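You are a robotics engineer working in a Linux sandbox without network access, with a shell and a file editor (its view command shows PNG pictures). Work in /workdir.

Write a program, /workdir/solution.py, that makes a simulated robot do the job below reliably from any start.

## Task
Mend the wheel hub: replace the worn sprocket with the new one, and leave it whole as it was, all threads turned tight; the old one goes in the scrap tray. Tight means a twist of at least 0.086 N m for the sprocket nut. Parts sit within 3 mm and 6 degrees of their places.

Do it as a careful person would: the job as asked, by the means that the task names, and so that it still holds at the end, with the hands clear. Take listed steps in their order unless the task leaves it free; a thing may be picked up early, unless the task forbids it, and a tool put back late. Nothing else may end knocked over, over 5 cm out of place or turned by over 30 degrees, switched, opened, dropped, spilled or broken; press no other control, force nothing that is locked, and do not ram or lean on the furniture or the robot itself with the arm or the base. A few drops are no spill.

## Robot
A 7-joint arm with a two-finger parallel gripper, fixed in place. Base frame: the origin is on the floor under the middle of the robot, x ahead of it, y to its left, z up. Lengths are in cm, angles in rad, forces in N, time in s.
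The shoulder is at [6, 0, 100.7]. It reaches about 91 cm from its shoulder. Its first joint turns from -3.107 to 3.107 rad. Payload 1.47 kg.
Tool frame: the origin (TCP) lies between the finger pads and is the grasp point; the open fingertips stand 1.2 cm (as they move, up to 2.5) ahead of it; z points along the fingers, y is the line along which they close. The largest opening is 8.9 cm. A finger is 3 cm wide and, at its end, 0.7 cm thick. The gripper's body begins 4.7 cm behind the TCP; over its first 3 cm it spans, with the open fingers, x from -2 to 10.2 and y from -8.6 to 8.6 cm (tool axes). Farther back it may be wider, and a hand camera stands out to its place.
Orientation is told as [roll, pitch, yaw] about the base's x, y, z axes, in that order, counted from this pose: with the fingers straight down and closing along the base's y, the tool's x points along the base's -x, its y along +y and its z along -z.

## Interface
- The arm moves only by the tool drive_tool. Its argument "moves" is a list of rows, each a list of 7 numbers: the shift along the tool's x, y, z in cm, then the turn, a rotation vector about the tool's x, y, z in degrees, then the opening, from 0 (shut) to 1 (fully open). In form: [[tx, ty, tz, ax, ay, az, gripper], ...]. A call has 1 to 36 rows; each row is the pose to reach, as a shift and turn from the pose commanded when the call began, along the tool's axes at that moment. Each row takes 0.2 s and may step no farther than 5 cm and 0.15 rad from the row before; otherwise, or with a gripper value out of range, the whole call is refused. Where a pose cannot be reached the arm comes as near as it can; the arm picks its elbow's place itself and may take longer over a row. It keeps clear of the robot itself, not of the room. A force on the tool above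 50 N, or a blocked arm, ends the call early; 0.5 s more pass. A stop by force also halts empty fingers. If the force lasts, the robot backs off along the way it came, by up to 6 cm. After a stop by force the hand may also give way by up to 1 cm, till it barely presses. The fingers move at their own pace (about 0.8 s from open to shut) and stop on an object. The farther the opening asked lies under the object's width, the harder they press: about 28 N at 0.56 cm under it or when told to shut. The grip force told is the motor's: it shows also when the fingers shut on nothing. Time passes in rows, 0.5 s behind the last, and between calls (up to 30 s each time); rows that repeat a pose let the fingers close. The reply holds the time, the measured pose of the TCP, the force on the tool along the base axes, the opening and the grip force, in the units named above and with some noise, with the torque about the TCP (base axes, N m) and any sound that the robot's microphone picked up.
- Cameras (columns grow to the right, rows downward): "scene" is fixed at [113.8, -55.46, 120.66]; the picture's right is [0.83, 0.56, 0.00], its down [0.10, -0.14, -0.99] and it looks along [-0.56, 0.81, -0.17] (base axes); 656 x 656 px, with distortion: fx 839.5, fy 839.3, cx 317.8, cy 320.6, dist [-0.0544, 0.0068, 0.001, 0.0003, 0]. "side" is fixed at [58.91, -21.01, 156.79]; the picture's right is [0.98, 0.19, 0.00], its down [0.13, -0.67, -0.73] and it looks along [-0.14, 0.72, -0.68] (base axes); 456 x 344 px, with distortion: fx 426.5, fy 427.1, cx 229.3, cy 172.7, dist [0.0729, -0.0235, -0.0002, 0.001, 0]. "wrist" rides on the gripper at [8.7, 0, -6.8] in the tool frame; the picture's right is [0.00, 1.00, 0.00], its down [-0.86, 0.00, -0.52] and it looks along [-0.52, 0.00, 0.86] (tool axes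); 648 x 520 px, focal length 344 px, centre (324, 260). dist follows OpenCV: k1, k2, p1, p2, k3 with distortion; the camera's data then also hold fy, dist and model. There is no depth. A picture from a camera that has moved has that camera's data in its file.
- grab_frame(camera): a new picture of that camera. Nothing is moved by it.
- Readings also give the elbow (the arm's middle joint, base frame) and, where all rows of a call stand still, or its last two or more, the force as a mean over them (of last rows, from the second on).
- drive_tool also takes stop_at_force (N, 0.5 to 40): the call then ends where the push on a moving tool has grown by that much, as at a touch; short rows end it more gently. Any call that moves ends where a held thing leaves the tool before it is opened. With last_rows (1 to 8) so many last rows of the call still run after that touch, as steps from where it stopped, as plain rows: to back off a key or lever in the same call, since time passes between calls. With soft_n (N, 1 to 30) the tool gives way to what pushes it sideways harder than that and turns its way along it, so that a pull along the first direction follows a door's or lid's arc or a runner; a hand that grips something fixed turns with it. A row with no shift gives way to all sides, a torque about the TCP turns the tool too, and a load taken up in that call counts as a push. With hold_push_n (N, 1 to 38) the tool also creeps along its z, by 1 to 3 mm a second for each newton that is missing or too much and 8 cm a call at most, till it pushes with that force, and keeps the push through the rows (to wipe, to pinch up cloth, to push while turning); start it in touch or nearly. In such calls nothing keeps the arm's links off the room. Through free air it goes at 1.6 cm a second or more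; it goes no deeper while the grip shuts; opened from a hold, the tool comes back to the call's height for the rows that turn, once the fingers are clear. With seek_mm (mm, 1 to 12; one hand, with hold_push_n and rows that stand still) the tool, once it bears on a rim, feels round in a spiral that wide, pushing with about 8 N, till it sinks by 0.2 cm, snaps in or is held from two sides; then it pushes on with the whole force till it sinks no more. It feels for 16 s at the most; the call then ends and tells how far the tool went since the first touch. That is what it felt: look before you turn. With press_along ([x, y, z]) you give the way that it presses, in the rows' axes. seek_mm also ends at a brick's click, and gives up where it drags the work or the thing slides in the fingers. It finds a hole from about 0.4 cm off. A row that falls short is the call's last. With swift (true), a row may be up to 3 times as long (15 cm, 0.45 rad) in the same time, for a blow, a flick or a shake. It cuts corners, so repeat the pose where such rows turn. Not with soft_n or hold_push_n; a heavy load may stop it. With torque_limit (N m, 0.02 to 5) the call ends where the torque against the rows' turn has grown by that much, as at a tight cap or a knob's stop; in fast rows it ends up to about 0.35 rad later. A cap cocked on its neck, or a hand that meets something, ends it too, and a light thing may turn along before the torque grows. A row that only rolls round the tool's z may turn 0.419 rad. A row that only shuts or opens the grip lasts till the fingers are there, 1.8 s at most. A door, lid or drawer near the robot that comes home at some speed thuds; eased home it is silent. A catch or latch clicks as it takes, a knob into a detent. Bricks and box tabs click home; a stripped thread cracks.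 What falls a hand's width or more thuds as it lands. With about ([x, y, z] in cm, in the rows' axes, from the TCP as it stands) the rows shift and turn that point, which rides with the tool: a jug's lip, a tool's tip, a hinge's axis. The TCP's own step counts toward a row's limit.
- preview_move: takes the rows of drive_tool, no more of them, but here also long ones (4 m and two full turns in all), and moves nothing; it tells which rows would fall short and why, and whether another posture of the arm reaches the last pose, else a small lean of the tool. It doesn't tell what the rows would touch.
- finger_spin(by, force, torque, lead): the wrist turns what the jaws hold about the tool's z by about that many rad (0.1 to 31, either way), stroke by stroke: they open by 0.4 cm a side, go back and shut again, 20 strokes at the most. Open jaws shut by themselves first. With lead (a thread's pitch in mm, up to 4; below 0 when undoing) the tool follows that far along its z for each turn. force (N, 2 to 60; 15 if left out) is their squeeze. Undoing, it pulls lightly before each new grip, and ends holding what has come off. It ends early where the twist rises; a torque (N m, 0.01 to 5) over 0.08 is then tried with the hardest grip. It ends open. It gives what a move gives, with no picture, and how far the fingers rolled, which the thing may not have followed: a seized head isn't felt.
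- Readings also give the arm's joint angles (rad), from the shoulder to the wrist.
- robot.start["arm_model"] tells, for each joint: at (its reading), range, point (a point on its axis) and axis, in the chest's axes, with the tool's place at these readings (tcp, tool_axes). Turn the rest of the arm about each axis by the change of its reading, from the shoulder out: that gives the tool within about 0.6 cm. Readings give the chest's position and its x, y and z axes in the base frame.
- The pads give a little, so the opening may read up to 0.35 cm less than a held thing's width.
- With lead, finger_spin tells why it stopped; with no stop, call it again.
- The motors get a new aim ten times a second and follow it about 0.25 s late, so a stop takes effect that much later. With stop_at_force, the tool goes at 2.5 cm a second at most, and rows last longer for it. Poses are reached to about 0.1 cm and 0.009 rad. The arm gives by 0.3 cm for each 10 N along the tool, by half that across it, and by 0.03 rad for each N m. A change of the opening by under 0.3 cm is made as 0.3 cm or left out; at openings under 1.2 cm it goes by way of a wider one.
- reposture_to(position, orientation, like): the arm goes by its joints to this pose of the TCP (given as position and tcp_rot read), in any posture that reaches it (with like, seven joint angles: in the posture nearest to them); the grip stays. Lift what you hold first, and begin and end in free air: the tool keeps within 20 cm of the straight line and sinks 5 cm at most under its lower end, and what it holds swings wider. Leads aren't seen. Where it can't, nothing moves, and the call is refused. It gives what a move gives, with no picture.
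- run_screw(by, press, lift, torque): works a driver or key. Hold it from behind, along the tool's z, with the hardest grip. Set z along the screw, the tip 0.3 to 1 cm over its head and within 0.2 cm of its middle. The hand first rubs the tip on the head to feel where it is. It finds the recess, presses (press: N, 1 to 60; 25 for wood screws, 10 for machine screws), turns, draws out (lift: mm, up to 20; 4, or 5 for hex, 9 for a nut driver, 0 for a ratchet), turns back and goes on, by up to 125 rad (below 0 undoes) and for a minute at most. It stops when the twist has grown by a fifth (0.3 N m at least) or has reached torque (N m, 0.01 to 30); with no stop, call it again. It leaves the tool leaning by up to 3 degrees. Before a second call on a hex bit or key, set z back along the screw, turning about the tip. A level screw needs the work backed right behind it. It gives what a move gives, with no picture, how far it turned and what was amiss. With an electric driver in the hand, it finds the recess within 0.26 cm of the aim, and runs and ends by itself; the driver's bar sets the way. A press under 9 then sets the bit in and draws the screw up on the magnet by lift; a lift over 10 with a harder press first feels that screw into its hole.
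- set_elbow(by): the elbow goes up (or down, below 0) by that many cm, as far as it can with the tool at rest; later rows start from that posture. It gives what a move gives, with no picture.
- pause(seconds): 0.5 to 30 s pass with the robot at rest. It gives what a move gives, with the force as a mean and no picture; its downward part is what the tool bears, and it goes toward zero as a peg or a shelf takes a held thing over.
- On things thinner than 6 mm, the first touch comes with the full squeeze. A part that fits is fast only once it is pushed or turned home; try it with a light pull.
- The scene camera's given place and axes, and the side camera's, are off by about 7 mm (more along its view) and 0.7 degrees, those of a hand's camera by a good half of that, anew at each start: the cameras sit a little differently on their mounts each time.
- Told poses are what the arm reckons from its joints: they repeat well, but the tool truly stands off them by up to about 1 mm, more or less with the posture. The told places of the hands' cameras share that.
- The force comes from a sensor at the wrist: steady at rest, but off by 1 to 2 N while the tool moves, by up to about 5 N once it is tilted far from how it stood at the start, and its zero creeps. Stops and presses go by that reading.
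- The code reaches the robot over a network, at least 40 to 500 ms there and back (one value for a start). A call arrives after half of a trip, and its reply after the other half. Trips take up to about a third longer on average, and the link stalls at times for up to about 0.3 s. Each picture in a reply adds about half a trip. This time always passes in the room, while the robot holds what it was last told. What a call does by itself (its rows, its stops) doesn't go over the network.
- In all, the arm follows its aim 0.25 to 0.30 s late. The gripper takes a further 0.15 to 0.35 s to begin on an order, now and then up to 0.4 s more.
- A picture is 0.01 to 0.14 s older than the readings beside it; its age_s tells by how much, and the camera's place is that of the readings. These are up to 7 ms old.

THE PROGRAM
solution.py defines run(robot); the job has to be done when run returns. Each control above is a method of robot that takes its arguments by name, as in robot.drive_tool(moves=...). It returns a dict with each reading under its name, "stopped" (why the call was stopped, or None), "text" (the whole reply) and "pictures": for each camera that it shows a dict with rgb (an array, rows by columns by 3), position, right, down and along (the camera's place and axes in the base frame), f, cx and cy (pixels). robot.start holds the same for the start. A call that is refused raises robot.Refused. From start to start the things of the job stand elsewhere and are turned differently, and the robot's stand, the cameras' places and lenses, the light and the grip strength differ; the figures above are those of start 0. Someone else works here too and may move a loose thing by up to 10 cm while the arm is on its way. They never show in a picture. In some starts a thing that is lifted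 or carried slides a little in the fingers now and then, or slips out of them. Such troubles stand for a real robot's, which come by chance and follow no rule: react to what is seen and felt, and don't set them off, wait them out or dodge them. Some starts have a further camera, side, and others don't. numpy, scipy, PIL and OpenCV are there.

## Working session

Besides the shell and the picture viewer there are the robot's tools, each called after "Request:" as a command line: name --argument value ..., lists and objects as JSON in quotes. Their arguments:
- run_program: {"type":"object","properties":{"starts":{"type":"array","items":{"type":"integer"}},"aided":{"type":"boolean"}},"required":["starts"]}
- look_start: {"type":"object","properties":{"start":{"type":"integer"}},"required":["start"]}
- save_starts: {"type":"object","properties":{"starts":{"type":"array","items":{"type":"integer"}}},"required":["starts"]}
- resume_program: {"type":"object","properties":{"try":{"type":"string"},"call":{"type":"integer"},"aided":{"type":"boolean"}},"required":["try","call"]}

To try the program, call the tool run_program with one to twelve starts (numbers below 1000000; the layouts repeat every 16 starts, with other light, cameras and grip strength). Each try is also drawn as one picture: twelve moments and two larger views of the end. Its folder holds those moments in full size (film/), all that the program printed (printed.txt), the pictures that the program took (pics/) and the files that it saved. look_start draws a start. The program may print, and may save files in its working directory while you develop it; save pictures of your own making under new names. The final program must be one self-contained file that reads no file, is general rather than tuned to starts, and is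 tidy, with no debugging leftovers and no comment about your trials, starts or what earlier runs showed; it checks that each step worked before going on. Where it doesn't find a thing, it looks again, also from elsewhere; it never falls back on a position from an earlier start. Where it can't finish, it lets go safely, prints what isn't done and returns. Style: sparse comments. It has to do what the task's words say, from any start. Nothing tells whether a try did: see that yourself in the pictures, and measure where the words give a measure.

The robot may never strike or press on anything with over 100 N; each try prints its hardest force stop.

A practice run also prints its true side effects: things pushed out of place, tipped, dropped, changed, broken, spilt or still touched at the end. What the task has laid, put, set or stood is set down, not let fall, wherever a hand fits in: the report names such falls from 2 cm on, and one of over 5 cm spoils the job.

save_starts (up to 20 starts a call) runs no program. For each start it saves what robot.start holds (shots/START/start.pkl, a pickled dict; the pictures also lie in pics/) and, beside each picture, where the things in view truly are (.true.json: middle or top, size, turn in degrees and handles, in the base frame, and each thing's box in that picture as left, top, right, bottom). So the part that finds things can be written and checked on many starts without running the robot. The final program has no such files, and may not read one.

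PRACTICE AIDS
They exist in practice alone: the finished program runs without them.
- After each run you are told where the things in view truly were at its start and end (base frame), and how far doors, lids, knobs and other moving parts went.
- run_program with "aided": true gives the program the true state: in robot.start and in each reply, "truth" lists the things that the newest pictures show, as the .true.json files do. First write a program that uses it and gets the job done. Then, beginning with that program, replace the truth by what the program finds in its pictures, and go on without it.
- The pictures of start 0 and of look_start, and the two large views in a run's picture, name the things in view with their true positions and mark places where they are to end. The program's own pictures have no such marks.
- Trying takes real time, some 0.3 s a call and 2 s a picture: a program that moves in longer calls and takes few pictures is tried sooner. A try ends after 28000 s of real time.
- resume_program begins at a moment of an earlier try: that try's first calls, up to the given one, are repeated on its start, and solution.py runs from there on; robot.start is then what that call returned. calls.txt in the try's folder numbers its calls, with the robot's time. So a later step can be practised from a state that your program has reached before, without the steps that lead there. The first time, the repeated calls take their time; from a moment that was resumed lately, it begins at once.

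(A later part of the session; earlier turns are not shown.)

```bash
cd /workdir && cat dev/p5_job.py | head -330
```

```text
def nearest_turn(pose, yaw):
    """The sprocket's pose, turned by whole quarters to lie nearest to yaw."""
    quarters = round(wrap(yaw - pose.yaw) / (np.pi / 2))
    return pose * level([0, 0, 0], quarters * np.pi / 2)


def levelled(pose):
    return level(pose.p, pose.yaw) if pose.tilt < 0.06 else pose


def stands(nut):
    return nut.R[2, 2] > 0.9


def lies(nut):
    return abs(nut.R[2, 2]) < 0.9


def strain(tool):
    """Rates a pose by the wrist's roll, and by its outward lean, which takes the wrist through its singularity."""
    roll = abs(wrist_roll(tool))
    return 0.3 * roll + 3 * (roll > 2.9) + 3 * ramp(tool.R[:, 2] @ heading(azimuth(tool.p)), 0.5, 0.8)


def post(top, radius, height=2 * HUB_HEIGHT):
    return [*top, radius, height]


def intrusion(points, posts, margin=0.4):
    """How deep the points sink into upright cylinders."""
    x, y, top, radius, height = np.transpose(posts)[..., None]
    sideways = radius + margin - np.hypot(points[:, 0] - x, points[:, 1] - y)
    upward = height / 2 + 0.1 - np.abs(points[:, 2] - top + height / 2)
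    return np.maximum(np.minimum(sideways, upward).max(1), 0).sum()


def repeats(tool, misses):
    return sum(ramp(np.linalg.norm(tool.apply(TIPS) - miss.apply(TIPS), axis=1).mean(), 1.2, 0) for miss in misses)


class Job:
    def __init__(self, robot):
        self.robot, self.arm = robot, Arm(robot)
        self.hub = self.tray = self.rest = self.room = self.in_hand = None
        self.sprockets, self.nuts = {}, {}
        self.views, self.stations, self.parking, self.queue = [], [], [], []
        self.steps = [("find the hub, the tray and the new sprocket", self.survey),
                      ("take the nuts off", self.remove_nuts),
                      ("lay the worn sprocket in the scrap tray", self.scrap_worn),
                      ("gather the nuts", self.gather_nuts),
                      ("put the new sprocket on the hub", self.mount_new),
                      ("run the nuts on", self.fit_nuts),
                      ("tighten the nuts", self.tighten_nuts),
                      ("check the finished work", self.inspect)]

    @property
    def top(self):
        return self.hub.p[2]

    @property
    def bench(self):
        return self.top - HUB_HEIGHT

    def stud(self, k):
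        return self.hub.apply(STUD_CIRCLE * heading(np.pi / 4 + k * np.pi / 2))

    def hub_posts(self, studs):
        return ([post(self.hub.p + z * UP, radius) for radius, z in HUB_STEPS]
                + [post(self.stud(k) + z * UP, radius) for k in studs for radius, z in STUD_STEPS])

    def plate_posts(self):
        """The hub's square base plate, made up of discs, and its bolts."""
        middle = at_height(self.hub.p, self.bench + PLATE_THICK)
        posts = [post(middle, PLATE_SIZE / 2)]
        for corner in heading(self.hub.yaw + np.pi / 4 + np.arange(4) * np.pi / 2):
            posts += [post(middle + side * np.sqrt(2) * corner, PLATE_SIZE / 2 - side) for side in (3, 5, 6.5)]
            posts.append(post(middle + BOLT_CIRCLE * corner + BOLT_HEIGHT * UP, BOLT_RADIUS))
        return posts

    def covered(self):
        return any(np.linalg.norm(pose.p - self.hub.p) < 0.5 for pose in self.sprockets.values())

    def at_foot(self, point):
        return apart(point, self.hub.p) < FOOT and point[2] < self.top - 5

    def travel(self, goal):
        highest = max(pose.p[2] + TIP * np.sin(pose.tilt) for pose in self.sprockets.values())
        self.arm.travel(goal, max(self.top + 5.5, highest + 5))

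    def look_at(self, point, height, facing=None):
        self.travel(downward(point + height * UP, facing))
        return self.arm.look()

    # Finding things

    def survey(self):
        self.measure_hub(self.find_hub())
        self.find_tray()
        self.rest = self.find_sprocket("new")
        self.choose_parking()
        self.record_surroundings()

    def glimpses(self):
        """Batches of pictures to find the hub in: those of the start, then others from the hand's camera."""
        yield self.robot.start["pictures"].values()
        start = self.arm.pose.p
        for offset in (0, 0.7, -0.7, 1.4, -1.4, 2.1, -2.1):
            point = at_height(SHOULDER + 32 * heading(np.array(np.clip(azimuth(start) + offset, -2.8, 2.8))), start[2] + 5)
            try:
                self.arm.swing_to(downward(point, pitch=0.7))
            except self.robot.Refused:
                continue
            yield [self.arm.picture()]

    def find_hub(self):
        heights = SHOULDER[2] + np.arange(-30, 12, 3.0)
        for pictures in self.glimpses():
            guesses = [spot_sprocket(View(picture), "worn", SHOULDER + [14, 0, 0], heights, 80, 1.5, 4)
                       for picture in pictures]
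            for score, guess in sorted(guesses, key=merit, reverse=True):
                if score < 0.33:
                    break
                try:
                    self.arm.swing_to(downward(guess.p + 23 * UP))
                except self.robot.Refused:
                    continue
                self.arm.jaws(OPEN)
                view = self.arm.look()
                score, pose = spot_sprocket(view, "worn", guess.p, guess.p[2] + np.arange(-9, 8, 1.5), 20)
                pose, share = fit_sprocket(view, pose, False, firm=(0, 0, 0, 100, 100, 0))
                if score > 0.4 and share > 0.3:
                    self.arm.cast = view.cast
                    return level(pose.p, pose.yaw)
        raise Stuck("the hub is nowhere to be seen")

    def measure_hub(self, guess):
        """Views the hub from all round, for its pose and for how the hand's camera sits on its mount."""
        arm, facing = self.arm, azimuth(guess.p)
        for _ in range(2):
            pictures, tools = [], []
            for roll, height, pitch in ((0, 20, 0), (0, 9, 0), (2.1, 9, 0), (0, 12, 0.45),
                                        (-2.1, 9, 0), (-2.1, 16, 0), (-1, 9, 0.35)):
                arm.reach(downward(guess.p + height * UP, facing + roll, pitch))
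                pictures.append(arm.picture())
                tools.append(arm.pose)
            offset = camera_offset(pictures, tools)
            arm.camera_offset = arm.camera_offset + offset
            pictures = [{**picture, "position": picture["position"] - offset} for picture in pictures]
            views, poses = [], []
            for picture in pictures:
                view = View(picture, cast=arm.cast)
                pose, share = fit_sprocket(view, nearest_turn(match_sprocket(view, "worn", guess, 14)[1], guess.yaw), False)
                if share > 0.3:
                    views.append(view)
                    poses.append(pose)
            if len(views) >= 5:
                arm.mount, hub, residual = calibrate(views, poses)
                if residual < 0.6:
                    self.hub = self.sprockets["worn"] = level(hub.p, hub.yaw)
                    self.views = [View(picture, arm.mount, arm.cast) for picture in pictures]
                    self.room = bare_bench(self.views, level(at_height(hub.p, self.bench), 0), 40, 15)
                    return
        raise Stuck("the hub can't be measured")

    def lookouts(self, guess, height):
        """Views from over the guess, then from places round it and round the hub."""
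        yield self.look_at(guess, height)
        for centre, radius in ((guess, 9), (self.hub.p, 18)):
            for angle in azimuth(centre) + np.pi * np.array([1, 0.5, -0.5]):
                yield self.look_at(at_height(centre + radius * heading(angle), guess[2]), height + 4)

    def find_tray(self):
        rim = level(at_height(self.hub.p, self.bench + TRAY_RIM), 0)
        guess = self.tray or max((match_tray(view, rim, 35) for view in self.views), key=merit)[1]
        for view in self.lookouts(guess.p, 24):
            score, pose = match_tray(view, level(guess.p, 0), 35)
            if score > 0.4 and apart(pose.p, self.arm.pose.p) > 3:
                score, pose = match_tray(self.look_at(pose.p, 24), level(pose.p, 0), 10)
            if score > 0.4:
                self.tray = pose
                return
        raise Stuck("the scrap tray can't be found")

    def find_sprocket(self, name):
        heights = self.bench + np.array([THICK, THICK + RACK_HEIGHT, 3.2, HUB_HEIGHT, HUB_HEIGHT + 1.5])
        guess = self.sprockets.get(name) or max(
            (spot_sprocket(view, name, self.hub.p, heights[1:2], 45) for view in self.views), key=merit)[1]
        for view in self.lookouts(guess.p, 20):
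            score, pose = locate_sprocket(view, name, guess.p, heights, 35)
            if score > 0.3 and apart(pose.p, self.arm.pose.p) > 6:
                view = self.look_at(pose.p, 20)
                score, pose = locate_sprocket(view, name, pose.p, heights, 15)
            pose, share = self.refine(view, pose)
            if score > 0.4 and share > 0.3:
                self.sprockets[name] = pose
                self.travel(levelled(pose) * downward(10 * UP, azimuth(pose.p) - pose.yaw))
                pose, share = self.refine(self.arm.look(), pose)
                if share > 0.4:
                    self.sprockets[name] = pose
                    return pose
        raise Stuck(f"the {name} sprocket can't be found")

    def refine(self, view, pose, reach=0.7):
        return fit_sprocket(view, pose, apart(pose.p, self.hub.p) > 1.5, reach)

    def room_at(self, point):
        column, row = np.clip(np.round((point - self.hub.p)[:2] * 2).astype(int) + 80, 0, 160)
        return self.room[row, column]

    def choose_parking(self):
        def arc(angle):
            return [at_height(self.hub.p + 17.5 * heading(angle + 0.24 * k), self.bench) for k in range(4)]

        def worth(spots):
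            return min(10, *map(self.room_at, spots)) - 0.03 * apart(np.mean(spots, 0), SHOULDER)

        self.parking = max(map(arc, np.radians(np.arange(0, 360, 4))), key=worth)
        if min(map(self.room_at, self.parking)) < 2.5:
            raise Stuck("there is no free place on the bench for the nuts")

    def record_surroundings(self):
        """Views of the bench without loose nuts, against which a stray one shows."""
        parking, hub = np.mean(self.parking, 0), self.hub.p
        near = hub - 18 * heading(azimuth(hub))
        for point, pitch in ((parking, 0), (parking, 0.5), (hub, 0), (near, 0), (self.tray.p, 0.3), (hub, 0.5)):
            tool = downward(at_height(point, self.top + 12), pitch=pitch)
            self.travel(tool)
            self.stations.append((tool, self.arm.look()))

    # Loose nuts. self.nuts holds where each nut's middle was last known to be.

    def awkwardness(self, tool, k):
        """Rates a pose of the hand at nut k: by what it would run into, by clutter near its camera, by the wrist's roll."""
        aim = tool.apply([0, 0, FINGERTIP])
        posts = self.hub_posts(j for j in range(4) if apart(self.stud(j), aim) > 0.6)
        posts += [post(p + NUT_HEIGHT / 2 * UP, FLANGE) for j, p in self.nuts.items() if j != k]
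        clutter = 0
        if aim[2] < self.top - 3:
            posts += [post(self.hub.p, TIP), *self.plate_posts()]
            clutter = 7 - min(7, self.room_at(tool.apply([10, 0, 0])))
        return 4 * intrusion(tool.apply(HAND), posts) + 0.1 * clutter + strain(tool)

    def examine(self, k, point, view):
        """Score and pose of the nut that the view shows near the point, after close looks from three sides."""
        low = apart(point, self.hub.p) > 15 or point[2] > self.top - 3
        height = 6 if low else self.top + 3.5 - point[2]
        facings = sorted(azimuth(point) + np.arange(-2, 4) * np.pi / 3 - 0.3,
                         key=lambda facing: self.awkwardness(downward(point + 2 * UP, facing), k))
        views = [view] + [self.look_at(point, height, facing) for facing in sorted(facings[:3])]
        return match_nut(views, point, 0.7, depth=1.0)

    def leads(self, k):
        """Places where nut k may be, in batches, each with the view that shows it."""
        view = self.look_at(self.nuts[k], max(10, self.top + 3.5 - self.nuts[k][2]))
        score, nut = match_nut([view], self.nuts[k], 1.5)
        yield view, [nut.p] if score > 0.3 else []
        for tool, before in self.stations:
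            self.travel(tool)
            view, points = self.arm.look(), []
            for speck in new_specks(view, before, level(at_height(self.hub.p, self.bench + 1.5), 0), 45):
                raised = speck + (view.camera.p - speck) * (self.top - 0.2 - speck[2]) / (view.camera.p[2] - speck[2])
                points.append(raised if apart(raised, self.hub.p) < TIP else speck)
            others = [view.project(p) for j, p in self.nuts.items() if j != k]
            points = [p for p in points if all(np.linalg.norm(view.project(p) - uv) > 14 for uv in others)]
            yield view, [p for p in points if apart(p, SHOULDER) < REACH][:5]

    def parked_nut(self, k):
        """The pose of nut k, if it stands where it was set down."""
        point = self.parking[k] + NUT_HEIGHT / 2 * UP
        if apart(self.nuts[k], point) < 2:
            score, nut = match_nut([self.look_at(point, 7)], point, 1.5)
            if score > 0.48 and stands(nut):
                self.nuts[k] = nut.p
                return nut
        return None

    def find_nut(self, k, misses):
        """The pose of nut k, wherever and however it lies. Places where a grip has missed count less."""
        found, examined = [(0.3, None)], []
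        for view, points in self.leads(k):
            for point in points:
                if any(np.linalg.norm(point - p) < 1.0 for p in examined):
                    continue
                examined.append(point)
                score, nut = self.examine(k, point, view)
                doubts = sum(apart(nut.p, miss.apply(TIPS).mean(0)) < 1.2 for miss in misses)
                doubts += 3 * any(apart(nut.p, self.stud(j)) < 1.0 for j in range(4)) * (not stands(nut))
                doubts += 10 * any(np.linalg.norm(nut.p - p) < 0.9 for j, p in self.nuts.items() if j != k)
                found.append((score - 0.05 * doubts, nut))
                if merit(found[-1]) > 0.38:
                    return nut
        nut = max(found, key=merit)[1]
        if nut is None:
            raise Stuck("a nut can't be found")
        return nut

    def free_grips(self, k, nut, base, axis):
        """A nut that doesn't stand is taken by its flange near the fingers' corner, so that pitching the hand tips it up."""
        lying = lies(nut)
        offsets = (0, 0.45, 0.95) if stands(nut) else (0.45,) if lying else (0.95,)
        for n, pitch, offset in product(range(6), (0, -0.15, -0.3), offsets):
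            facing = axis + n * np.pi / 3
            R = eased(downward(nut.p + 4 * UP, facing, pitch)).R
            rise = max(0.1 + FINGER_WIDTH / 2 * abs(R[2, 0]) + 2 * abs(R[2, 1]), 0.35 * stands(nut))
            tool = backed(Pose(base + offset * heading(facing) + rise * UP, R), FINGERTIP)
            tips = not stands(nut) and (n == 0 or not lying)
            cost = self.awkwardness(tool, k) + 3 * rise + 2 * tool.tilt + 2 * offset
            cost += (1.5 + 2 * abs(np.sin(facing - axis))) * (lying and not tips)
            yield cost, tool, TIPPING if tips else np.arcsin(R[2, 0])

    def foot_grips(self, base):
        """Grips by the fingers' inner corners that pass all that overhangs the hub's foot."""
        base = at_height(base, self.bench + PLATE_THICK * (base[2] > self.bench + PLATE_THICK / 2))
        outward = np.arctan2(*(base - self.hub.p)[1::-1])
        rims = [post(self.hub.p + z * UP, radius, height) for radius, z, height in OVERHANGS]
        sprocket = [post(self.hub.p, TIP * self.covered(), THICK + 0.2)]
        floor = [post(at_height(base, self.bench), FOOT), *self.plate_posts()]
        for angle, pitch in product(np.arange(-0.45, 0.5, 0.15), np.arange(0, -0.45, -0.1)):
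            R = eased(downward(base + 4 * UP, outward + angle, pitch)).R
            for offset, rise in product((0.5, 0.8, 1.05, 1.25, 1.4), (0.15, 0.35, 0.55, 0.75)):
                tool = Pose(base + rise * UP - R @ [-offset, 0, FINGERTIP], R)
                edges = tool.apply(HAND_EDGES)
                if not intrusion(edges, sprocket, 0.3):
                    rubs = 20 * intrusion(edges, rims + floor, 0.05) + 2 * intrusion(edges, rims, 0.3)
                    yield rubs + 3 * rise + 2 * offset ** 2 + tool.tilt + strain(tool), tool, 0.0

    def best_grip(self, k, nut, misses):
        """A pose for the hand at the nut, unlike those that have missed; the pitch to set it down at; how askew it is held."""
```

```bash
cd /workdir && cat dev/p5_job.py | tail -n +331
```

```text
        axis = np.arctan2(nut.R[1, 2], nut.R[0, 2]) if lies(nut) else nut.yaw
        base = nut.p - (0.75 if lies(nut) else NUT_HEIGHT / 2) * UP
        grips = self.foot_grips(base) if self.at_foot(base) else self.free_grips(k, nut, base, axis)
        cost, tool, pitch = min(((cost + 2 * repeats(tool, misses), tool, pitch) for cost, tool, pitch in grips),
                                key=merit, default=(np.inf, None, 0))
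        in_window = apart(nut.p, self.hub.p) < ROOT and self.top - 5 < nut.p[2] < self.top - 0.5
        if self.covered() and (in_window or self.at_foot(base) and cost > 9):
            raise Stuck("a nut lies under the sprocket")
        return tool, pitch, wrap(tool.yaw - axis) * (lies(nut) and pitch != TIPPING)

    def leave_foot(self):
        """Draws the fingers out from under what overhangs the hub's foot, if they are there."""
        for _ in range(4):
            tips = self.arm.pose.apply([0, 0, FINGERTIP])
            if self.at_foot(tips):
                self.arm.shift(0.4 * UP, 0.2, feel=5)
                self.arm.shift(at_height(tips - self.hub.p, 0) * ((FOOT + 0.4) / apart(tips, self.hub.p) - 1), 0.2, feel=5)

    def let_be(self):
        self.arm.jaws(AROUND_NUT)
        self.leave_foot()
        self.arm.move(backed(self.arm.aim, 5), 1.0)

    def grip_nut(self, nut, tool):
        """Tells where the nut sits in the hand, or None where the fingers have got nothing."""
        arm, hemmed = self.arm, self.at_foot(nut.p)
        arm.opening = AROUND_NUT
        self.travel(backed(tool, 10 if hemmed or tool.tilt > 0.05 else 4))
        if hemmed:
            arm.reach(backed(tool, 10), 0.06)
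        elif arm.move(backed(tool, 2), 0.5, feel=4):
            return None
        else:
            score, seen = match_nut([arm.look()], nut.p, 0.8, [nut.R])
            if score > 0.36:
                tool, nut = Pose(tool.p + seen.p - nut.p, tool.R), seen
            elif stands(nut):
                return None
            arm.reach(backed(tool, 1.8), 0.08)
        arm.move(tool, 0.3 if hemmed else 0.2, feel=3)
        if arm.pose.p[2] < tool.p[2] + 0.4 and arm.grasp(SHUT, 0.85, 2.0):
            return arm.pose.inverse().apply(nut.p)
        return None

    def take_nut(self, k):
        """Takes up nut k upright and square in the fingers, if need be by way of its parking place.
        Tells where it sits in the hand."""
        arm, misses = self.arm, []
        for _ in range(16):
            arm.opening = OPEN
            nut = self.parked_nut(k) or self.find_nut(k, misses)
            self.nuts[k] = nut.p
            tool, pitch, askew = self.best_grip(k, nut, misses)
            misses.append(tool)
            in_hand = self.grip_nut(nut, tool)
            if in_hand is None:
                self.let_be()
                continue
            square = stands(nut) and arm.width < 1.45 and tool.tilt < 0.03 and abs(in_hand[0]) < 0.2
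            if square:
                score, seen = match_nut([arm.look()], nut.p, 0.6, STANDING)
                in_hand = arm.pose.inverse().apply(seen.p) if score > 0.4 else in_hand
            self.leave_foot()
            if arm.move(backed(arm.aim, 1.2), 0.2, feel=10):
                if not stands(nut) or all(apart(nut.p, self.stud(j)) > 0.4 for j in range(4)):
                    self.let_be()
                    continue
                self.unscrew()
            elif square:
                return in_hand
            arm.move(backed(arm.aim, 8))
            self.park_nut(k, pitch, askew)
            misses = []
        raise Stuck("a nut can't be picked up")

    def park_nut(self, k, pitch=0.0, askew=0.0):
        """Sets the held nut down at its parking place. One that is held askew is turned to suit the next grip."""
        arm, spot = self.arm, self.parking[k]

        def hand(facing):
            return backed(downward(spot + FINGER_WIDTH / 2 * abs(np.sin(pitch)) * UP, facing, pitch), FINGERTIP)

        def cost(facing):
            tool = hand(facing)
            lean = (tool.inverse() * eased(tool)).tilt
            return self.awkwardness(tool, k) + 2 * self.awkwardness(hand(facing - askew), k) + 20 * lean

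        for tool in map(hand, sorted(azimuth(spot) + np.arange(-2.75, 2.8, 0.25), key=cost)[:3]):
            self.travel(Pose(tool.p + 3 * UP, tool.R))
            if arm.lower(tool.p[2] + 1.0, step=0.4) or arm.lower(tool.p[2] - 0.5):
                arm.jaws(AROUND_NUT)
                self.nuts[k] = spot + NUT_HEIGHT / 2 * UP
                arm.shift(3 * UP, 1.0)
                return
        raise Stuck("a nut can't be set down")

    def persist(self, k, attempt):
        """Repeats the attempt on nut k till it succeeds, also where the nut slips out of the fingers."""
        for again in range(8):
            try:
                if attempt(k, again):
                    return
            except Slipped:
                self.nuts[k] = self.arm.pose.apply([0, 0, NUT_GRASP])
                self.let_be()
        raise Stuck("a nut doesn't get to its place")

    def gather_nut(self, k, again):
        if self.parked_nut(k):
            return True
        self.take_nut(k)
        self.park_nut(k)
        return False

    def manage(self, k, attempt):
        """Like persist, but leaves a loose nut for later where it can't be found or reached. Tells whether it got done."""
        try:
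            self.persist(k, attempt)
        except Stuck:
            if self.arm.held or apart(self.nuts[k], self.stud(k)) < 0.5:
                raise
            return False
        return True

    def gather_nuts(self):
        """Sees that the nuts stand at their parking places. Any that don't go to the end of the queue."""
        self.queue = sorted(CROSSWISE, key=lambda k: not self.manage(k, self.gather_nut))

    # Nuts on their studs

    def straddle(self, k, roll):
        """Sets the open jaws round the nut on stud k, with the wrist near that roll. Tells whether it looks seated."""
        arm, point = self.arm, self.stud(k) + NUT_HEIGHT / 2 * UP
        arm.opening = AROUND_NUT
        facing = azimuth(point) + roll
        score, nut = match_nut([self.look_at(point, 5.5, facing)], point, 0.6, STANDING)
        if score > 0.4:
            facing += wrap(nut.yaw - facing, np.pi / 3)
        arm.reach(downward(point + 3.5 * UP, facing), 0.06)
        if arm.lower(point[2] + NUT_GRASP + 0.05, step=0.2):
            raise Stuck("the jaws don't go down round a nut")
        return score > 0.4 and apart(nut.p, point) < 0.25

    def unscrew(self):
        """Turns the nut between the jaws till it is off and held."""
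        arm = self.arm
        while arm.pose.p[2] < self.top + STUD + NUT_GRASP + 1.1:
            turned, why = arm.spin(-31, 0.3)
            if "come off" in why:
                break
            if turned < 0.5:
                raise Stuck("a nut won't turn")
        if not arm.grasp(SHUT, 1.0, 1.9):
            raise Slipped("the nut isn't in the fingers")
        if arm.shift(1.2 * UP, 0.2, feel=8):
            raise Stuck("a nut won't come off its stud")

    def remove_nut(self, k, again):
        if again:
            return self.gather_nut(k, again)
        self.straddle(k, -1.2)
        self.unscrew()
        self.park_nut(k)
        return True

    def remove_nuts(self, studs=CROSSWISE):
        self.nuts.update({k: self.stud(k) + NUT_HEIGHT / 2 * UP for k in studs})
        for k in studs:
            self.manage(k, self.remove_nut)

    def start_nut(self, k, in_hand):
        """Sets the held nut on stud k, unless it has shifted in the fingers."""
        arm, tip = self.arm, self.stud(k) + (STUD + NUT_HEIGHT / 2) * UP
        R = downward(tip, azimuth(tip) + 1.2).R
        tool = Pose(tip - R @ in_hand, R)
        self.travel(backed(tool, 0.9))
        score, nut = match_nut([arm.look()], arm.pose.apply(in_hand), 0.8, STANDING)
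        if score < 0.4 or np.linalg.norm(arm.pose.inverse().apply(nut.p) - in_hand) > 0.12:
            return False
        arm.reach(backed(tool, 0.4), 0.06)
        if not arm.lower(tool.p[2] - 0.6):
            return False
        if arm.pose.p[2] > tool.p[2] - 0.02 or apart(arm.pose.p, tool.p) > 0.12:
            arm.seek(8)
        return True

    def run_down(self):
        """Turns the started nut on. Tells whether it got snug at the thread's end."""
        arm, start, total = self.arm, self.arm.pose.p[2], 0.0
        while total < 2 * np.pi * (STUD + 0.1) / PITCH:
            turned, why = arm.spin(31, SNUG)
            total += max(turned, 5)
            if "torque" in why:
                return start - arm.pose.p[2] > STUD / 2
        return False

    def fit_nut(self, k, again):
        if not self.start_nut(k, self.take_nut(k)):
            self.park_nut(k)
            return False
        self.nuts[k] = self.stud(k) + NUT_HEIGHT / 2 * UP
        snug = self.run_down()
        self.arm.jaws(AROUND_NUT)
        self.arm.shift(2.5 * UP, 0.5)
        return snug

    def fit_nuts(self, tries=3):
        """Where a nut is out of reach at the hub, the sprocket comes off again to free it."""
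        fitted, missing = [], []
        for k in self.queue:
            if self.manage(k, self.fit_nut):
                fitted.append(k)
            elif tries > 1 and apart(self.nuts[k], self.hub.p) < 12:
                self.remove_nuts(fitted)
                self.deliver("new", self.lay_on_rest, lambda: not self.new_on_hub())
                self.gather_nuts()
                self.mount_new()
                return self.fit_nuts(tries - 1)
            else:
                missing.append(k)
        for k in missing:
            self.persist(k, self.fit_nut)

    def tighten_nuts(self):
        good = []
        for k in CROSSWISE:
            good.append(self.straddle(k, 1.0))
            good.append(any("torque" in self.arm.spin(4, TIGHT)[1] for _ in range(3)))
            self.arm.jaws(AROUND_NUT)
            self.arm.shift(2.5 * UP, 0.5)
        if not all(good):
            raise Stuck("a nut isn't tight on its seat")

    # Sprockets

    def best_hold(self, pose, misses):
        """The quarter turn of the sprocket's pose whose windows suit the fingers best."""
        posts = self.hub_posts(range(4))

        def cost(turned):
            tool = turned * downward(3.2 * UP, 0)
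            lean = (tool.inverse() * eased(tool, pitch_only=True)).tilt
            missed = sum(apart(miss.p, turned.p) < 1 and abs(miss.R[:, 1] @ turned.R[:, 1]) > 0.9 for miss in misses)
            return 2 * intrusion(turned.apply(FINGERS_IN_WINDOWS), posts) + strain(tool) + 4 * lean + 1.5 * missed

        return min((pose * level([0, 0, 0], k * np.pi / 2) for k in range(4)), key=cost)

    def grip_sprocket(self, name, misses):
        """Grips the sprocket through two opposite windows, as deep as the fingers go."""
        arm = self.arm
        arm.opening = OPEN
        pose = self.best_hold(levelled(self.find_sprocket(name)), misses)
        hover = pose.inverse() * eased(pose * downward(3.2 * UP, 0), pitch_only=True)
        self.travel(pose * hover)
        seen, share = self.refine(arm.look(), pose, 0.4)
        if share < 0.4 or apart(seen.p, pose.p) > 0.5:
            return False
        pose = levelled(seen)
        arm.reach(pose * Pose(2.0 * UP, hover.R), 0.07)
        height = 0.25 + FINGER_WIDTH / 2 * np.sin(hover.tilt)
        if arm.move(pose * Pose(height * UP, hover.R), 0.15, feel=3):
            arm.move(backed(arm.aim, 0.12))
        self.in_hand = arm.pose.inverse() * pose
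        if (pose.inverse() * arm.pose).p[2] < height + 0.8 and arm.grasp(ON_SPROCKET, WEB - 0.35, WEB + 0.3):
            return True
        misses.append(pose)
        return False

    def turn_on_rest(self, pose):
        """Turns the held sprocket by an eighth, which brings its windows clear of the rest's rails."""
        arm = self.arm
        swing = -np.sign(wrist_roll(arm.pose)) * np.pi / 4
        arm.shift(1.0 * UP, 0.2)
        arm.move(level(pose.p + 1.0 * UP, pose.yaw + swing) * self.in_hand.inverse())
        arm.lower(arm.pose.p[2] - 2.0, 4)

    def pick_sprocket(self, name):
        arm, turned, misses = self.arm, False, []
        for _ in range(8):
            if self.grip_sprocket(name, misses):
                pose = arm.pose * self.in_hand
                on_rest = abs(pose.p[2] - self.bench - RACK_HEIGHT - THICK) < 0.6 and pose.tilt < 0.06
                if on_rest and self.in_hand.p[2] > 0.7 and not turned:
                    turned = True
                    self.turn_on_rest(pose)
                elif not arm.shift(2.2 * UP, 0.2, feel=15):
                    return
            arm.jaws(OPEN)
            arm.move(backed(arm.aim, 4), 1.0)
        raise Stuck(f"the {name} sprocket can't be picked up")

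    def held_sprocket(self):
        """The held sprocket's pose in the tool frame."""
        arm = self.arm
        view = arm.look()
        guess = arm.pose * self.in_hand
        pose, share = max((fit_sprocket(view, guess.nudged(np.array([x, 0, 0, 0, 0, 0])), True) for x in (0, -0.7, 0.7)),
                          key=lambda fit: fit[1])
        if share > 0.3:
            self.in_hand = arm.pose.inverse() * pose
        return self.in_hand

    def carry(self, pose):
        """Brings the held sprocket to the pose, by a quarter turn of it that suits the wrist."""
        in_hand = self.held_sprocket()
        pose = nearest_turn(pose, azimuth(pose.p))
        self.arm.travel(pose * in_hand.inverse(), self.top + 3.8 + TIP * np.sin((self.arm.pose * in_hand).tilt))
        return pose

    def lay_in_tray(self):
        """Where the tray's rim is in the way, the sprocket goes back on the hub, which frees the camera to find the tray."""
        arm = self.arm
        self.carry(level(self.tray.p + 3 * UP, self.tray.yaw))
        floor = self.bench + TRAY_FLOOR + THICK + self.held_sprocket().p[2]
        if arm.lower(floor + 1.2, 3, 0.3):
            return self.seat_on_hub()
        arm.lower(floor - 0.5, 4)
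        return True

    def lay_on_rest(self):
        self.carry(level(self.rest.p + 3 * UP, self.rest.yaw + np.pi / 4))
        return self.arm.lower(self.bench, 4)

    def seat_on_hub(self):
        arm = self.arm
        seat = self.carry(level(self.hub.p + (STUD + THICK + 1.0) * UP, self.hub.yaw))
        seat = level(self.hub.p, seat.yaw)
        for _ in range(4):
            in_hand = self.held_sprocket()
            home = seat * in_hand.inverse()
            arm.reach(Pose(home.p + (STUD + THICK + 0.4) * UP, home.R), 0.04)
            arm.lower(home.p[2] - 0.3, 4)
            if arm.pose.p[2] > home.p[2] + 0.15:
                arm.seek(10)
            if arm.pose.p[2] < home.p[2] + 0.2:
                return True
            arm.lower(home.p[2] + STUD + THICK + 0.8, 15, 0.2)
        return False

    def deliver(self, name, place, arrived):
        """Takes the sprocket to its place. One that has slipped is taken up and set down anew, wherever it lies."""
        for _ in range(6):
            try:
                self.pick_sprocket(name)
                if not place():
                    raise Stuck(f"the {name} sprocket doesn't go into its place")
                placed = True
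            except Slipped:
                placed = False
            self.sprockets[name] = level(at_height(self.arm.pose.p, min(self.arm.pose.p[2], self.top)), 0)
            self.arm.jaws(OPEN)
            self.arm.move(backed(self.arm.aim, 4), 1.0)
            if placed and arrived():
                return
        raise Stuck(f"the {name} sprocket doesn't stay in its place")

    def worn_in_tray(self):
        pose = self.find_sprocket("worn")
        self.find_tray()
        return np.abs(self.tray.inverse().apply(pose.p)[:2]).max() < 3 and pose.p[2] < self.bench + 1.6 and pose.tilt < 0.1

    def new_on_hub(self):
        pose = self.find_sprocket("new")
        askew = abs(wrap(pose.yaw - self.hub.yaw, np.pi / 2))
        return np.linalg.norm(pose.p - self.hub.p) < 0.3 and pose.tilt < 0.05 and askew < 0.06

    def scrap_worn(self):
        self.arm.opening = OPEN
        self.find_tray()
        self.deliver("worn", self.lay_in_tray, self.worn_in_tray)

    def mount_new(self):
        self.deliver("new", self.seat_on_hub, self.new_on_hub)

    def inspect(self):
        self.arm.opening = OPEN
        if not self.worn_in_tray():
            self.scrap_worn()
        if not self.new_on_hub():
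            raise Stuck("the new sprocket has left its place")

    def withdraw(self):
        """Sets down what is held and takes the hand out of the way."""
        arm = self.arm
        if self.hub is None:
            return
        if arm.held:
            arm.held = False
            arm.lower(self.bench + 1, 4, 0.3)
            arm.jaws(AROUND_NUT if arm.width < 3 else OPEN)
        arm.rise(self.top + 15)


def run(robot):
    job = Job(robot)
    try:
        while job.steps:
            job.steps[0][1]()
            job.steps.pop(0)
        print("The new sprocket is on, its nuts are tight, and the worn one lies in the scrap tray.")
    except (Stuck, Slipped, ValueError, robot.Refused) as why:
        print(f"Stopped: {why}. Not done: {'; '.join(name for name, _ in job.steps)}.")
    try:
        job.withdraw()
    except robot.Refused as why:
        print(f"The hand can't be withdrawn: {why}")
```

```bash
cd /workdir && cat dev/p4_arm.py && cat dev/harness.py
```

```text
def azimuth(point):
    return np.arctan2(point[1] - SHOULDER[1], point[0] - SHOULDER[0])


def apart(a, b):
    return float(np.hypot(a[0] - b[0], a[1] - b[1]))


def at_height(point, z):
    return np.array([point[0], point[1], z])


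def downward(point, facing=None, pitch=0.0):
    """The tool with its fingers down and its camera toward facing, by default away from the robot."""
    facing = azimuth(point) if facing is None else facing
    return Pose(point, turn((facing + np.pi) * UP) @ turn([0, pitch, 0]) @ REST)


def backed(tool, distance):
    return Pose(tool.apply([0, 0, -distance]), tool.R)


def leaning(pose):
    """The rotation vector that leans a plumb tool into the pose."""
    return np.cross(-UP, pose.R[:, 2]) / np.sinc(pose.tilt / np.pi)


def wrist_roll(pose):
    return wrap(Pose(pose.p, turn(-leaning(pose)) @ pose.R).yaw - azimuth(pose.p))


def eased(pose, pitch_only=False):
    """The pose, leaned outward as far as the arm's length asks for."""
    outward = heading(azimuth(pose.p))
    axis = np.cross(outward, UP)
    if pitch_only:
        axis = pose.R[:, 1] * np.sign(pose.R[:, 1] @ axis)
    for lean in np.arange(0, 0.8, 0.01):
        R = turn(lean * axis) @ pose.R
        aside = outward - (outward @ R[:, 2]) * R[:, 2]
        wrist = pose.p - WRIST_BACK * R[:, 2] - WRIST_ASIDE * aside / np.linalg.norm(aside)
        if np.linalg.norm(wrist - SHOULDER) < ARM_LENGTH:
            break
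    return Pose(pose.p, R)


class Arm:
    def __init__(self, robot):
        self.robot = robot
        self.mount, self.camera_offset, self.cast = np.zeros(6), np.zeros(3), None
        self.opening, self.held = OPEN, False
        self.read(robot.start)

    def read(self, reply):
        self.pose = self.aim = Pose(reply["position"], Rotation.from_euler("xyz", reply["tcp_rot"]).as_matrix() @ REST)
        self.width, self.last_joint = reply["grip_width"], reply["joint angles"][6]
        self.force = np.linalg.norm(reply["ft_force"])
        return reply

    def drive(self, poses, **options):
        steps = [self.aim.inverse() * pose for pose in poses]
        rows = [[*s.p.tolist(), *Rotation.from_matrix(s.R).as_rotvec(degrees=True).tolist(), self.opening] for s in steps]
        reply = self.read(self.robot.drive_tool(moves=rows, **options))
        if not reply["stopped"] and np.linalg.norm(poses[-1].p - self.pose.p) < 0.2:
            miss = self.pose.inverse() * poses[-1]
            self.aim = self.pose.nudged(np.r_[miss.p, Rotation.from_matrix(miss.R).as_rotvec()] * 0.6)
        if self.held and (self.width < self.opening * FULL_WIDTH + 0.4 or "left the" in (reply["stopped"] or "")):
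            self.held = False
            raise Slipped("a part has slipped out of the fingers")
        return reply

    def move(self, goal, step=3.0, feel=None):
        """Goes straight to the goal, or with feel to a touch of that many newtons. Tells whether it was stopped."""
        start = self.aim
        roll = wrap(wrist_roll(start) + self.last_joint) - self.last_joint
        swing = wrist_roll(goal) - roll + wrap(azimuth(goal.p) - azimuth(start.p))
        first, last, count = leaning(start), leaning(goal), 1
        while True:
            path = [eased(Pose(start.p + t * (goal.p - start.p),
                               turn(first + t * (last - first)) @ turn(t * swing * UP) @ turn(-first) @ start.R))
                    for t in np.arange(1, count + 1) / count]
            strides = [Rotation.from_matrix(a.R.T @ b.R).magnitude() for a, b in zip([start] + path, path)]
            needed = max(np.linalg.norm(goal.p - start.p) / step, count * max(strides) / 0.135, abs(swing) / 0.135)
            if needed <= count or count > 300:
                break
            count = int(needed) + 1
        options = {"stop_at_force": feel} if feel else {}
        for part in np.array_split(path, int(max(count / 34, abs(swing) / 2.4)) + 1):
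            if self.drive([*part, part[-1]], **options)["stopped"]:
                return True
            if np.linalg.norm(self.pose.p - part[-1].p) > 0.3:
                break
        return False

    def reach(self, goal, within=0.4, step=3.0):
        for _ in range(5):
            if self.move(goal, step) or self.force > 16:
                self.shift(2 * UP, 1.0)
                raise Stuck("something is in the arm's way")
            miss = self.pose.p - goal.p
            if np.hypot(*miss[:2]) < within and abs(miss[2]) < max(within, 0.1):
                return
        if np.linalg.norm(miss) > 0.4:
            raise Stuck("the arm can't get to where it has to")

    def shift(self, offset, step=3.0, feel=None):
        return self.move(Pose(self.aim.p + offset, self.aim.R), step, feel)

    def lower(self, z, feel=3.0, step=0.1):
        return self.shift((z - self.aim.p[2]) * UP, step, feel)

    def rise(self, z):
        self.move(Pose(at_height(self.aim.p, max(z, self.aim.p[2])), self.aim.R))

    def travel(self, goal, over):
        """Up, across at a height of at least over, and down."""
        if apart(self.pose.p, goal.p) > 1 or abs(wrap(self.pose.yaw - goal.yaw)) > 0.2:
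            if self.pose.p[2] < over - 0.3:
                self.rise(over)
            if goal.p[2] < over - 0.3:
                self.reach(Pose(at_height(goal.p, over), goal.R), 1.0)
        self.reach(goal)

    def swing_to(self, goal):
        goal = eased(goal)
        like = [float(azimuth(goal.p)), 0.2, 0.0, 1.5, 0.0, 1.4, float(-wrist_roll(goal))]
        orientation = Rotation.from_matrix(goal.R @ REST).as_euler("xyz").tolist()
        self.read(self.robot.reposture_to(position=goal.p.tolist(), orientation=orientation, like=like))

    def jaws(self, opening):
        self.opening, self.held = opening, False
        self.drive([self.aim] * 7)
        return self.width

    def grasp(self, opening, least, most):
        self.held = least < self.jaws(opening) < most
        return self.held

    def seek(self, force):
        self.drive([self.aim] * 3, hold_push_n=force, seek_mm=3)

    def spin(self, angle, torque):
        """Turns the nut between the jaws. Tells how far, and why it stopped."""
        self.opening, self.held = AROUND_NUT, False
        reply = self.read(self.robot.finger_spin(by=angle, torque=torque, lead=float(np.sign(angle)) * PITCH * 10))
        return abs(reply.get("fingers rolled", 0.0)), reply["stopped"] or ""

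    def picture(self):
        picture = self.robot.grab_frame(camera="wrist")["pictures"]["wrist"]
        return {**picture, "position": picture["position"] - self.camera_offset}

    def look(self):
        return View(self.picture(), self.mount, self.cast)


# ---- development harness ----
import sys as _sys, pickle as _pickle, traceback as _tb, time as _time
_LOG = open('log.txt', 'w')
def log(*x): print(*x, file=_LOG, flush=True)
np.set_printoptions(precision=3, suppress=True, linewidth=200)
def _where():
    f = _sys._getframe(2); names = []
    while f:
        if 'self' in f.f_locals and type(f.f_locals['self']).__name__ in ('Job', 'Arm') and f.f_code.co_name not in ('drive', '<genexpr>', 'persist', 'picture'):
            names.append(f.f_code.co_name)
        f = f.f_back
    return '/'.join(reversed(names[:4]))
class _Proxy:
    def __init__(s, robot):
        s._r = robot; s.start = robot.start; s.Refused = robot.Refused; s.n = 0; s.pics = []; s.last = robot.start; s.seen = {}; s.job = None
    def __getattr__(s, name):
        fn = getattr(s._r, name)
        def call(**kw):
            rep = fn(**kw); s.n += 1
            if name == 'grab_frame':
                for cam, pic in rep['pictures'].items():
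                    s.pics.append(dict(n=s.n, where=_where(), cam=cam, pic={**pic, 'rgb': cv2.imencode('.png', pic['rgb'])[1]}, truth=rep.get('truth'),
                                       last={k: v for k, v in s.last.items() if k in ('position', 'tcp_rot', 'grip_width', 'clock')}))
                log(f"{s.n:4d} PIC#{len(s.pics)-1} {_where()}")
                tr = [t for t in rep.get('truth') or [] if 'centre' in t and ('sprocket' in t['name'] or 'tray' in t['name'])]
                new = [t for t in tr if (t['name'], tuple(t['centre']), t['tilt']) not in s.seen]
                for t in new: s.seen[(t['name'], tuple(t['centre']), t['tilt'])] = 1
                if new: log('        TRUTH', '; '.join(f"{t['name']} {t['centre']} y{t['yaw']} t{t['tilt']}" for t in new))
                return rep
            s.last = rep
            opts = {k: v for k, v in kw.items() if k not in ('moves', 'position', 'orientation', 'like')}
            extra = {k: v for k, v in rep.items() if k in ('fingers rolled', 'the tool went since the first touch', 'sound', 'sounds', 'heard')}
            odd = [k for k in rep if k not in ('clock','position','tcp_rot','ft_force','mean force','wrist_torque','grip_width','grasp_force','joint angles','elbow','chest position','chest axes','text','truth','pictures','stopped','fingers rolled','strokes','the tool went since the first touch') and not k.startswith(('joints allow','stopped in row'))]
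            st = (rep['stopped'] or '').replace('the force on the tool changed by as much as was asked', 'TOUCH').split('; the commanded pose')[0]
            log(f"{s.n:4d} {_where()} t={rep['clock']} p={rep['position']} r={rep['tcp_rot']} F={rep.get('mean force', rep['ft_force'])} Tz={rep['wrist_torque'][2]} w={rep['grip_width']} j7={rep['joint angles'][6]}",
                opts or '', extra or '', {k: rep[k] for k in odd} or '', st and 'STOP ' + st[:200])
            return rep
        return call
def _fmt(x):
    if isinstance(x, Pose): return f"Pose({x.p}, yaw {np.degrees(x.yaw):.1f}, tilt {np.degrees(np.arccos(np.clip(x.R[2, 2], -1, 1))):.1f})"
    if isinstance(x, (tuple, list)): return '(' + ', '.join(map(_fmt, x[:5])) + ')'
    if isinstance(x, (float, np.floating)): return f"{x:.2f}"
    return 'view' if isinstance(x, View) else str(x)
def _spy(name):
    fn = globals()[name]
    def f(*a, **k):
        r = fn(*a, **k); log('        ', name, _fmt(r)); return r
    globals()[name] = f
for _n in ('fit_sprocket', 'match_tray', 'match_nut', 'new_specks', 'calibrate', 'locate_sprocket'): _spy(_n)
def _spym(name):
    fn = getattr(Job, name)
    def f(self, *a, **k):
        try: r = fn(self, *a, **k)
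        except Exception as e: log('     !!', name, a[:1], repr(e)); raise
        log('     ==', name, _fmt([x for x in a if not callable(x)]), '->', _fmt(r)); return r
    setattr(Job, name, f)
for _n in [n for n in ('take_nut', 'grip_nut', 'parked_nut', 'park_nut', 'examine', 'find_nut', 'start_nut', 'run_down', 'set_nut_down', 'held_sprocket', 'seat_on_hub', 'lay_in_tray', 'worn_in_tray', 'new_on_hub', 'find_sprocket', 'pick_sprocket', 'straddle', 'unscrew', 'best_hold', 'grip_sprocket') if hasattr(Job, n)]: _spym(_n)
_run = run; _init = Job.__init__; _jobs = []
def _keep(self, robot): _init(self, robot); _jobs.append(self)
Job.__init__ = _keep
def run(robot):
    p = _Proxy(robot); t0 = _time.time()
    try: _run(p)
    except Exception: print(_tb.format_exc()[-200:]); log(_tb.format_exc())
    j = _jobs[0]
    log('wall', _time.time() - t0, 'cpu', _time.process_time(), 'hub', _fmt(j.hub), 'parking', getattr(j, 'parking', None))
    _pickle.dump(dict(pics=p.pics, mount=j.arm.mount, cast=j.arm.cast, hub=j.hub and (j.hub.p, j.hub.R)), open('log.pkl', 'wb'))
```

```bash
cd /workdir && cat dev/x_rec2.py && cat dev/x_window.py && cat dev/show.sh dev/brief.sh dev/pics.py && cat dev/t_foot.py
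```

```text
def _exp(robot):
    job = Job(robot); arm = job.arm
    job.survey()
    rng = np.random.default_rng(int(abs(job.hub.p[0] * 1e5)))
    job.nuts = {k: job.stud(k) + 0.5 * UP for k in range(4)}
    k = int(rng.choice([0, 0, 1, 2, 3])); j = k + 1 if k < 2 else k - 1
    job.remove_nuts([j, k])
    n = 0
    while robot.last['clock'] < 1700:
        n += 1; t0 = robot.last['clock']
        def attempt(k, again):
            if again: return job.gather_nut(k, again)
            job.take_nut(k)
            a, b = at_height(job.stud(k), job.top + 5.5), at_height(job.parking[k], job.top + 5.5)
            ts = [t for t in np.linspace(0, 1, 30) if apart(a + t * (b - a), job.hub.p) > 9]
            p = a + rng.choice(ts) * (b - a); mode = rng.choice(['still', 'move', 'pitch', 'pitch'])
            if mode == 'pitch':
                job.travel(downward(at_height(b + np.r_[rng.uniform(-2, 2, 2), 0], job.bench + rng.uniform(6, 12)), azimuth(b) + rng.choice([1.0, 1.5, 2.0, 2.5]), rng.uniform(0.3, 0.5)))
            else:
                job.travel(downward(p))
            if mode == 'move':
                d = (b - a) / np.linalg.norm(b - a) * 3 * rng.choice([-1, 1])
                arm.move(Pose(p - d * 2, arm.aim.R))
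                arm.read(robot.drive_tool(moves=[[*(arm.aim.R.T @ d * i).tolist(), 0, 0, 0, 0.35] for i in (1, 2, 3, 4, 4)]))
            log('DROP', n, mode, arm.pose.p, 'r', round(apart(arm.pose.p, job.hub.p), 1))
            arm.held = False
            raise Slipped('x')
        ok = job.manage(k, attempt)
        log('RECOVERED' if ok else 'LOST', n, round(robot.last['clock'] - t0), np.round(robot.last['joint angles'], 1))
        if not ok: break
    job.gather_nuts = None
    log('OTHER', job.manage(j, job.gather_nut))
    arm.rise(job.top + 12)
_run = _exp

def _drop_in_window(job, rng):
    arm = job.arm
    spot = job.hub.apply(5.15 * heading(np.array(rng.integers(4) * np.pi / 2 + rng.uniform(-0.08, 0.08))))
    job.travel(downward(spot + rng.uniform(3.0, 4.2) * UP, azimuth(spot) + rng.uniform(-1, 1)))
    log('DROP', spot); arm.jaws(AROUND_NUT)
    raise Slipped('test')
def _exp(robot):
    job = Job(robot); arm = job.arm
    job.survey()
    rng = np.random.default_rng(int(abs(job.hub.p[0] * 1e5)))
    park, start, todo = job.park_nut, job.start_nut, {'park', 'start'}
    def park_nut(k, *a):
        if 'park' in todo and k == 2: todo.remove('park'); _drop_in_window(job, rng)
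        return park(k, *a)
    def start_nut(k, *a):
        if 'start' in todo and k == 2: todo.remove('start'); _drop_in_window(job, rng)
        return start(k, *a)
    job.park_nut, job.start_nut = park_nut, start_nut
    for name, step in job.steps[1:]:
        step(); log('STEP DONE', name)
    for k in range(2):
        job.straddle(k, 0.0); arm.grasp(SHUT, 1, 2); arm.held = False
        base = robot.pause(seconds=1)['wrist_torque'][2]
        for sign in ((1,) if k else (-1,)):
            readings = []
            for i in range(10):
                r = arm.read(robot.drive_tool(moves=[[0, 0, 0, 0, 0, sign * 0.7, 0]] * 3))
                readings.append(round(r['wrist_torque'][2] - base, 3))
            log('TWIST', k, 'tighten' if sign > 0 else 'undo', readings)
        arm.jaws(AROUND_NUT); arm.shift(2.5 * UP, 0.5)
    arm.rise(job.top + 12)
_run = _exp
#!/bin/bash
# show.sh run from to [width]
awk -v a=$2 -v b=$3 '{ if ($1 ~ /^[0-9]+$/) n=$1; if (n>=a && n<=b) print }' runs/$1/log.txt | sed -e "s/{'stop_at_force': \([0-9.]*\)}/feel\1/; s/stopped in //; s/travel\/travel/travel/; s/\/move / /; s/sprocket nut/nut/g" | cut -c1-${4:-200}
#!/bin/bash
grep -h "DROP\|RECOVERED\|SLIPPED\|== \(find_nut\|grip_nut\|park_nut\|parked_nut\)\|!!\|TRUTH.*nut" runs/$1/log.txt | sed -e 's/sprocket nut/nut/g; s/== //; s/^ *//; s/Pose(//g; s/  */ /g' | cut -c1-${2:-170}
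import pickle, cv2, numpy as np, sys
d=pickle.load(open(f'runs/{sys.argv[1]}/log.pkl','rb'))
ims=[cv2.imdecode(d['pics'][int(i)]['pic']['rgb'],1)[:400,60:590,::-1] for i in sys.argv[2:]]
cv2.imwrite('/tmp/m.png',np.hstack(ims))
import time
exec(open('/workdir/dev/final.py').read())
class R: start=dict(position=[0,0,0],tcp_rot=[0,0,0],grip_width=0,ft_force=[0,0,0]); 
R.start['joint angles']=[0]*7
j=Job(R); j.hub=level([54.8,25.8,89.8],np.pi/4); j.room=np.full((161,161),9.)
for cov in (1,0):
    j.sprockets={'worn':j.hub} if cov else {}
    for r,z in ((6.65,0.8),(6.9,0.8),(7.2,0.8),(7.8,0.8),(8.8,0),(9.8,0)):
        row=[]
        for a in (0,12,24,36,45):
            if z==0 and r*np.cos(np.radians(a))<8.7: zz=0.8
            else: zz=z
            t0=time.time()
            b=at_height(j.hub.p+r*heading(np.radians(a-45)),80+zz)
            c,tool,_=min(j.foot_grips(b),key=merit,default=(99,None,0))
            if tool is None: row.append('none'); continue
            q=tool.inverse().apply(b)
            row.append(f"c{c:4.1f} p{tool.tilt:.1f} x{q[0]:5.2f} h{q[2]-2.43:.2f} a{np.degrees(wrap(tool.yaw-np.radians(a-45))):3.0f}")
        print(cov,r,' | '.join(row))
print(time.time()-t0)
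```

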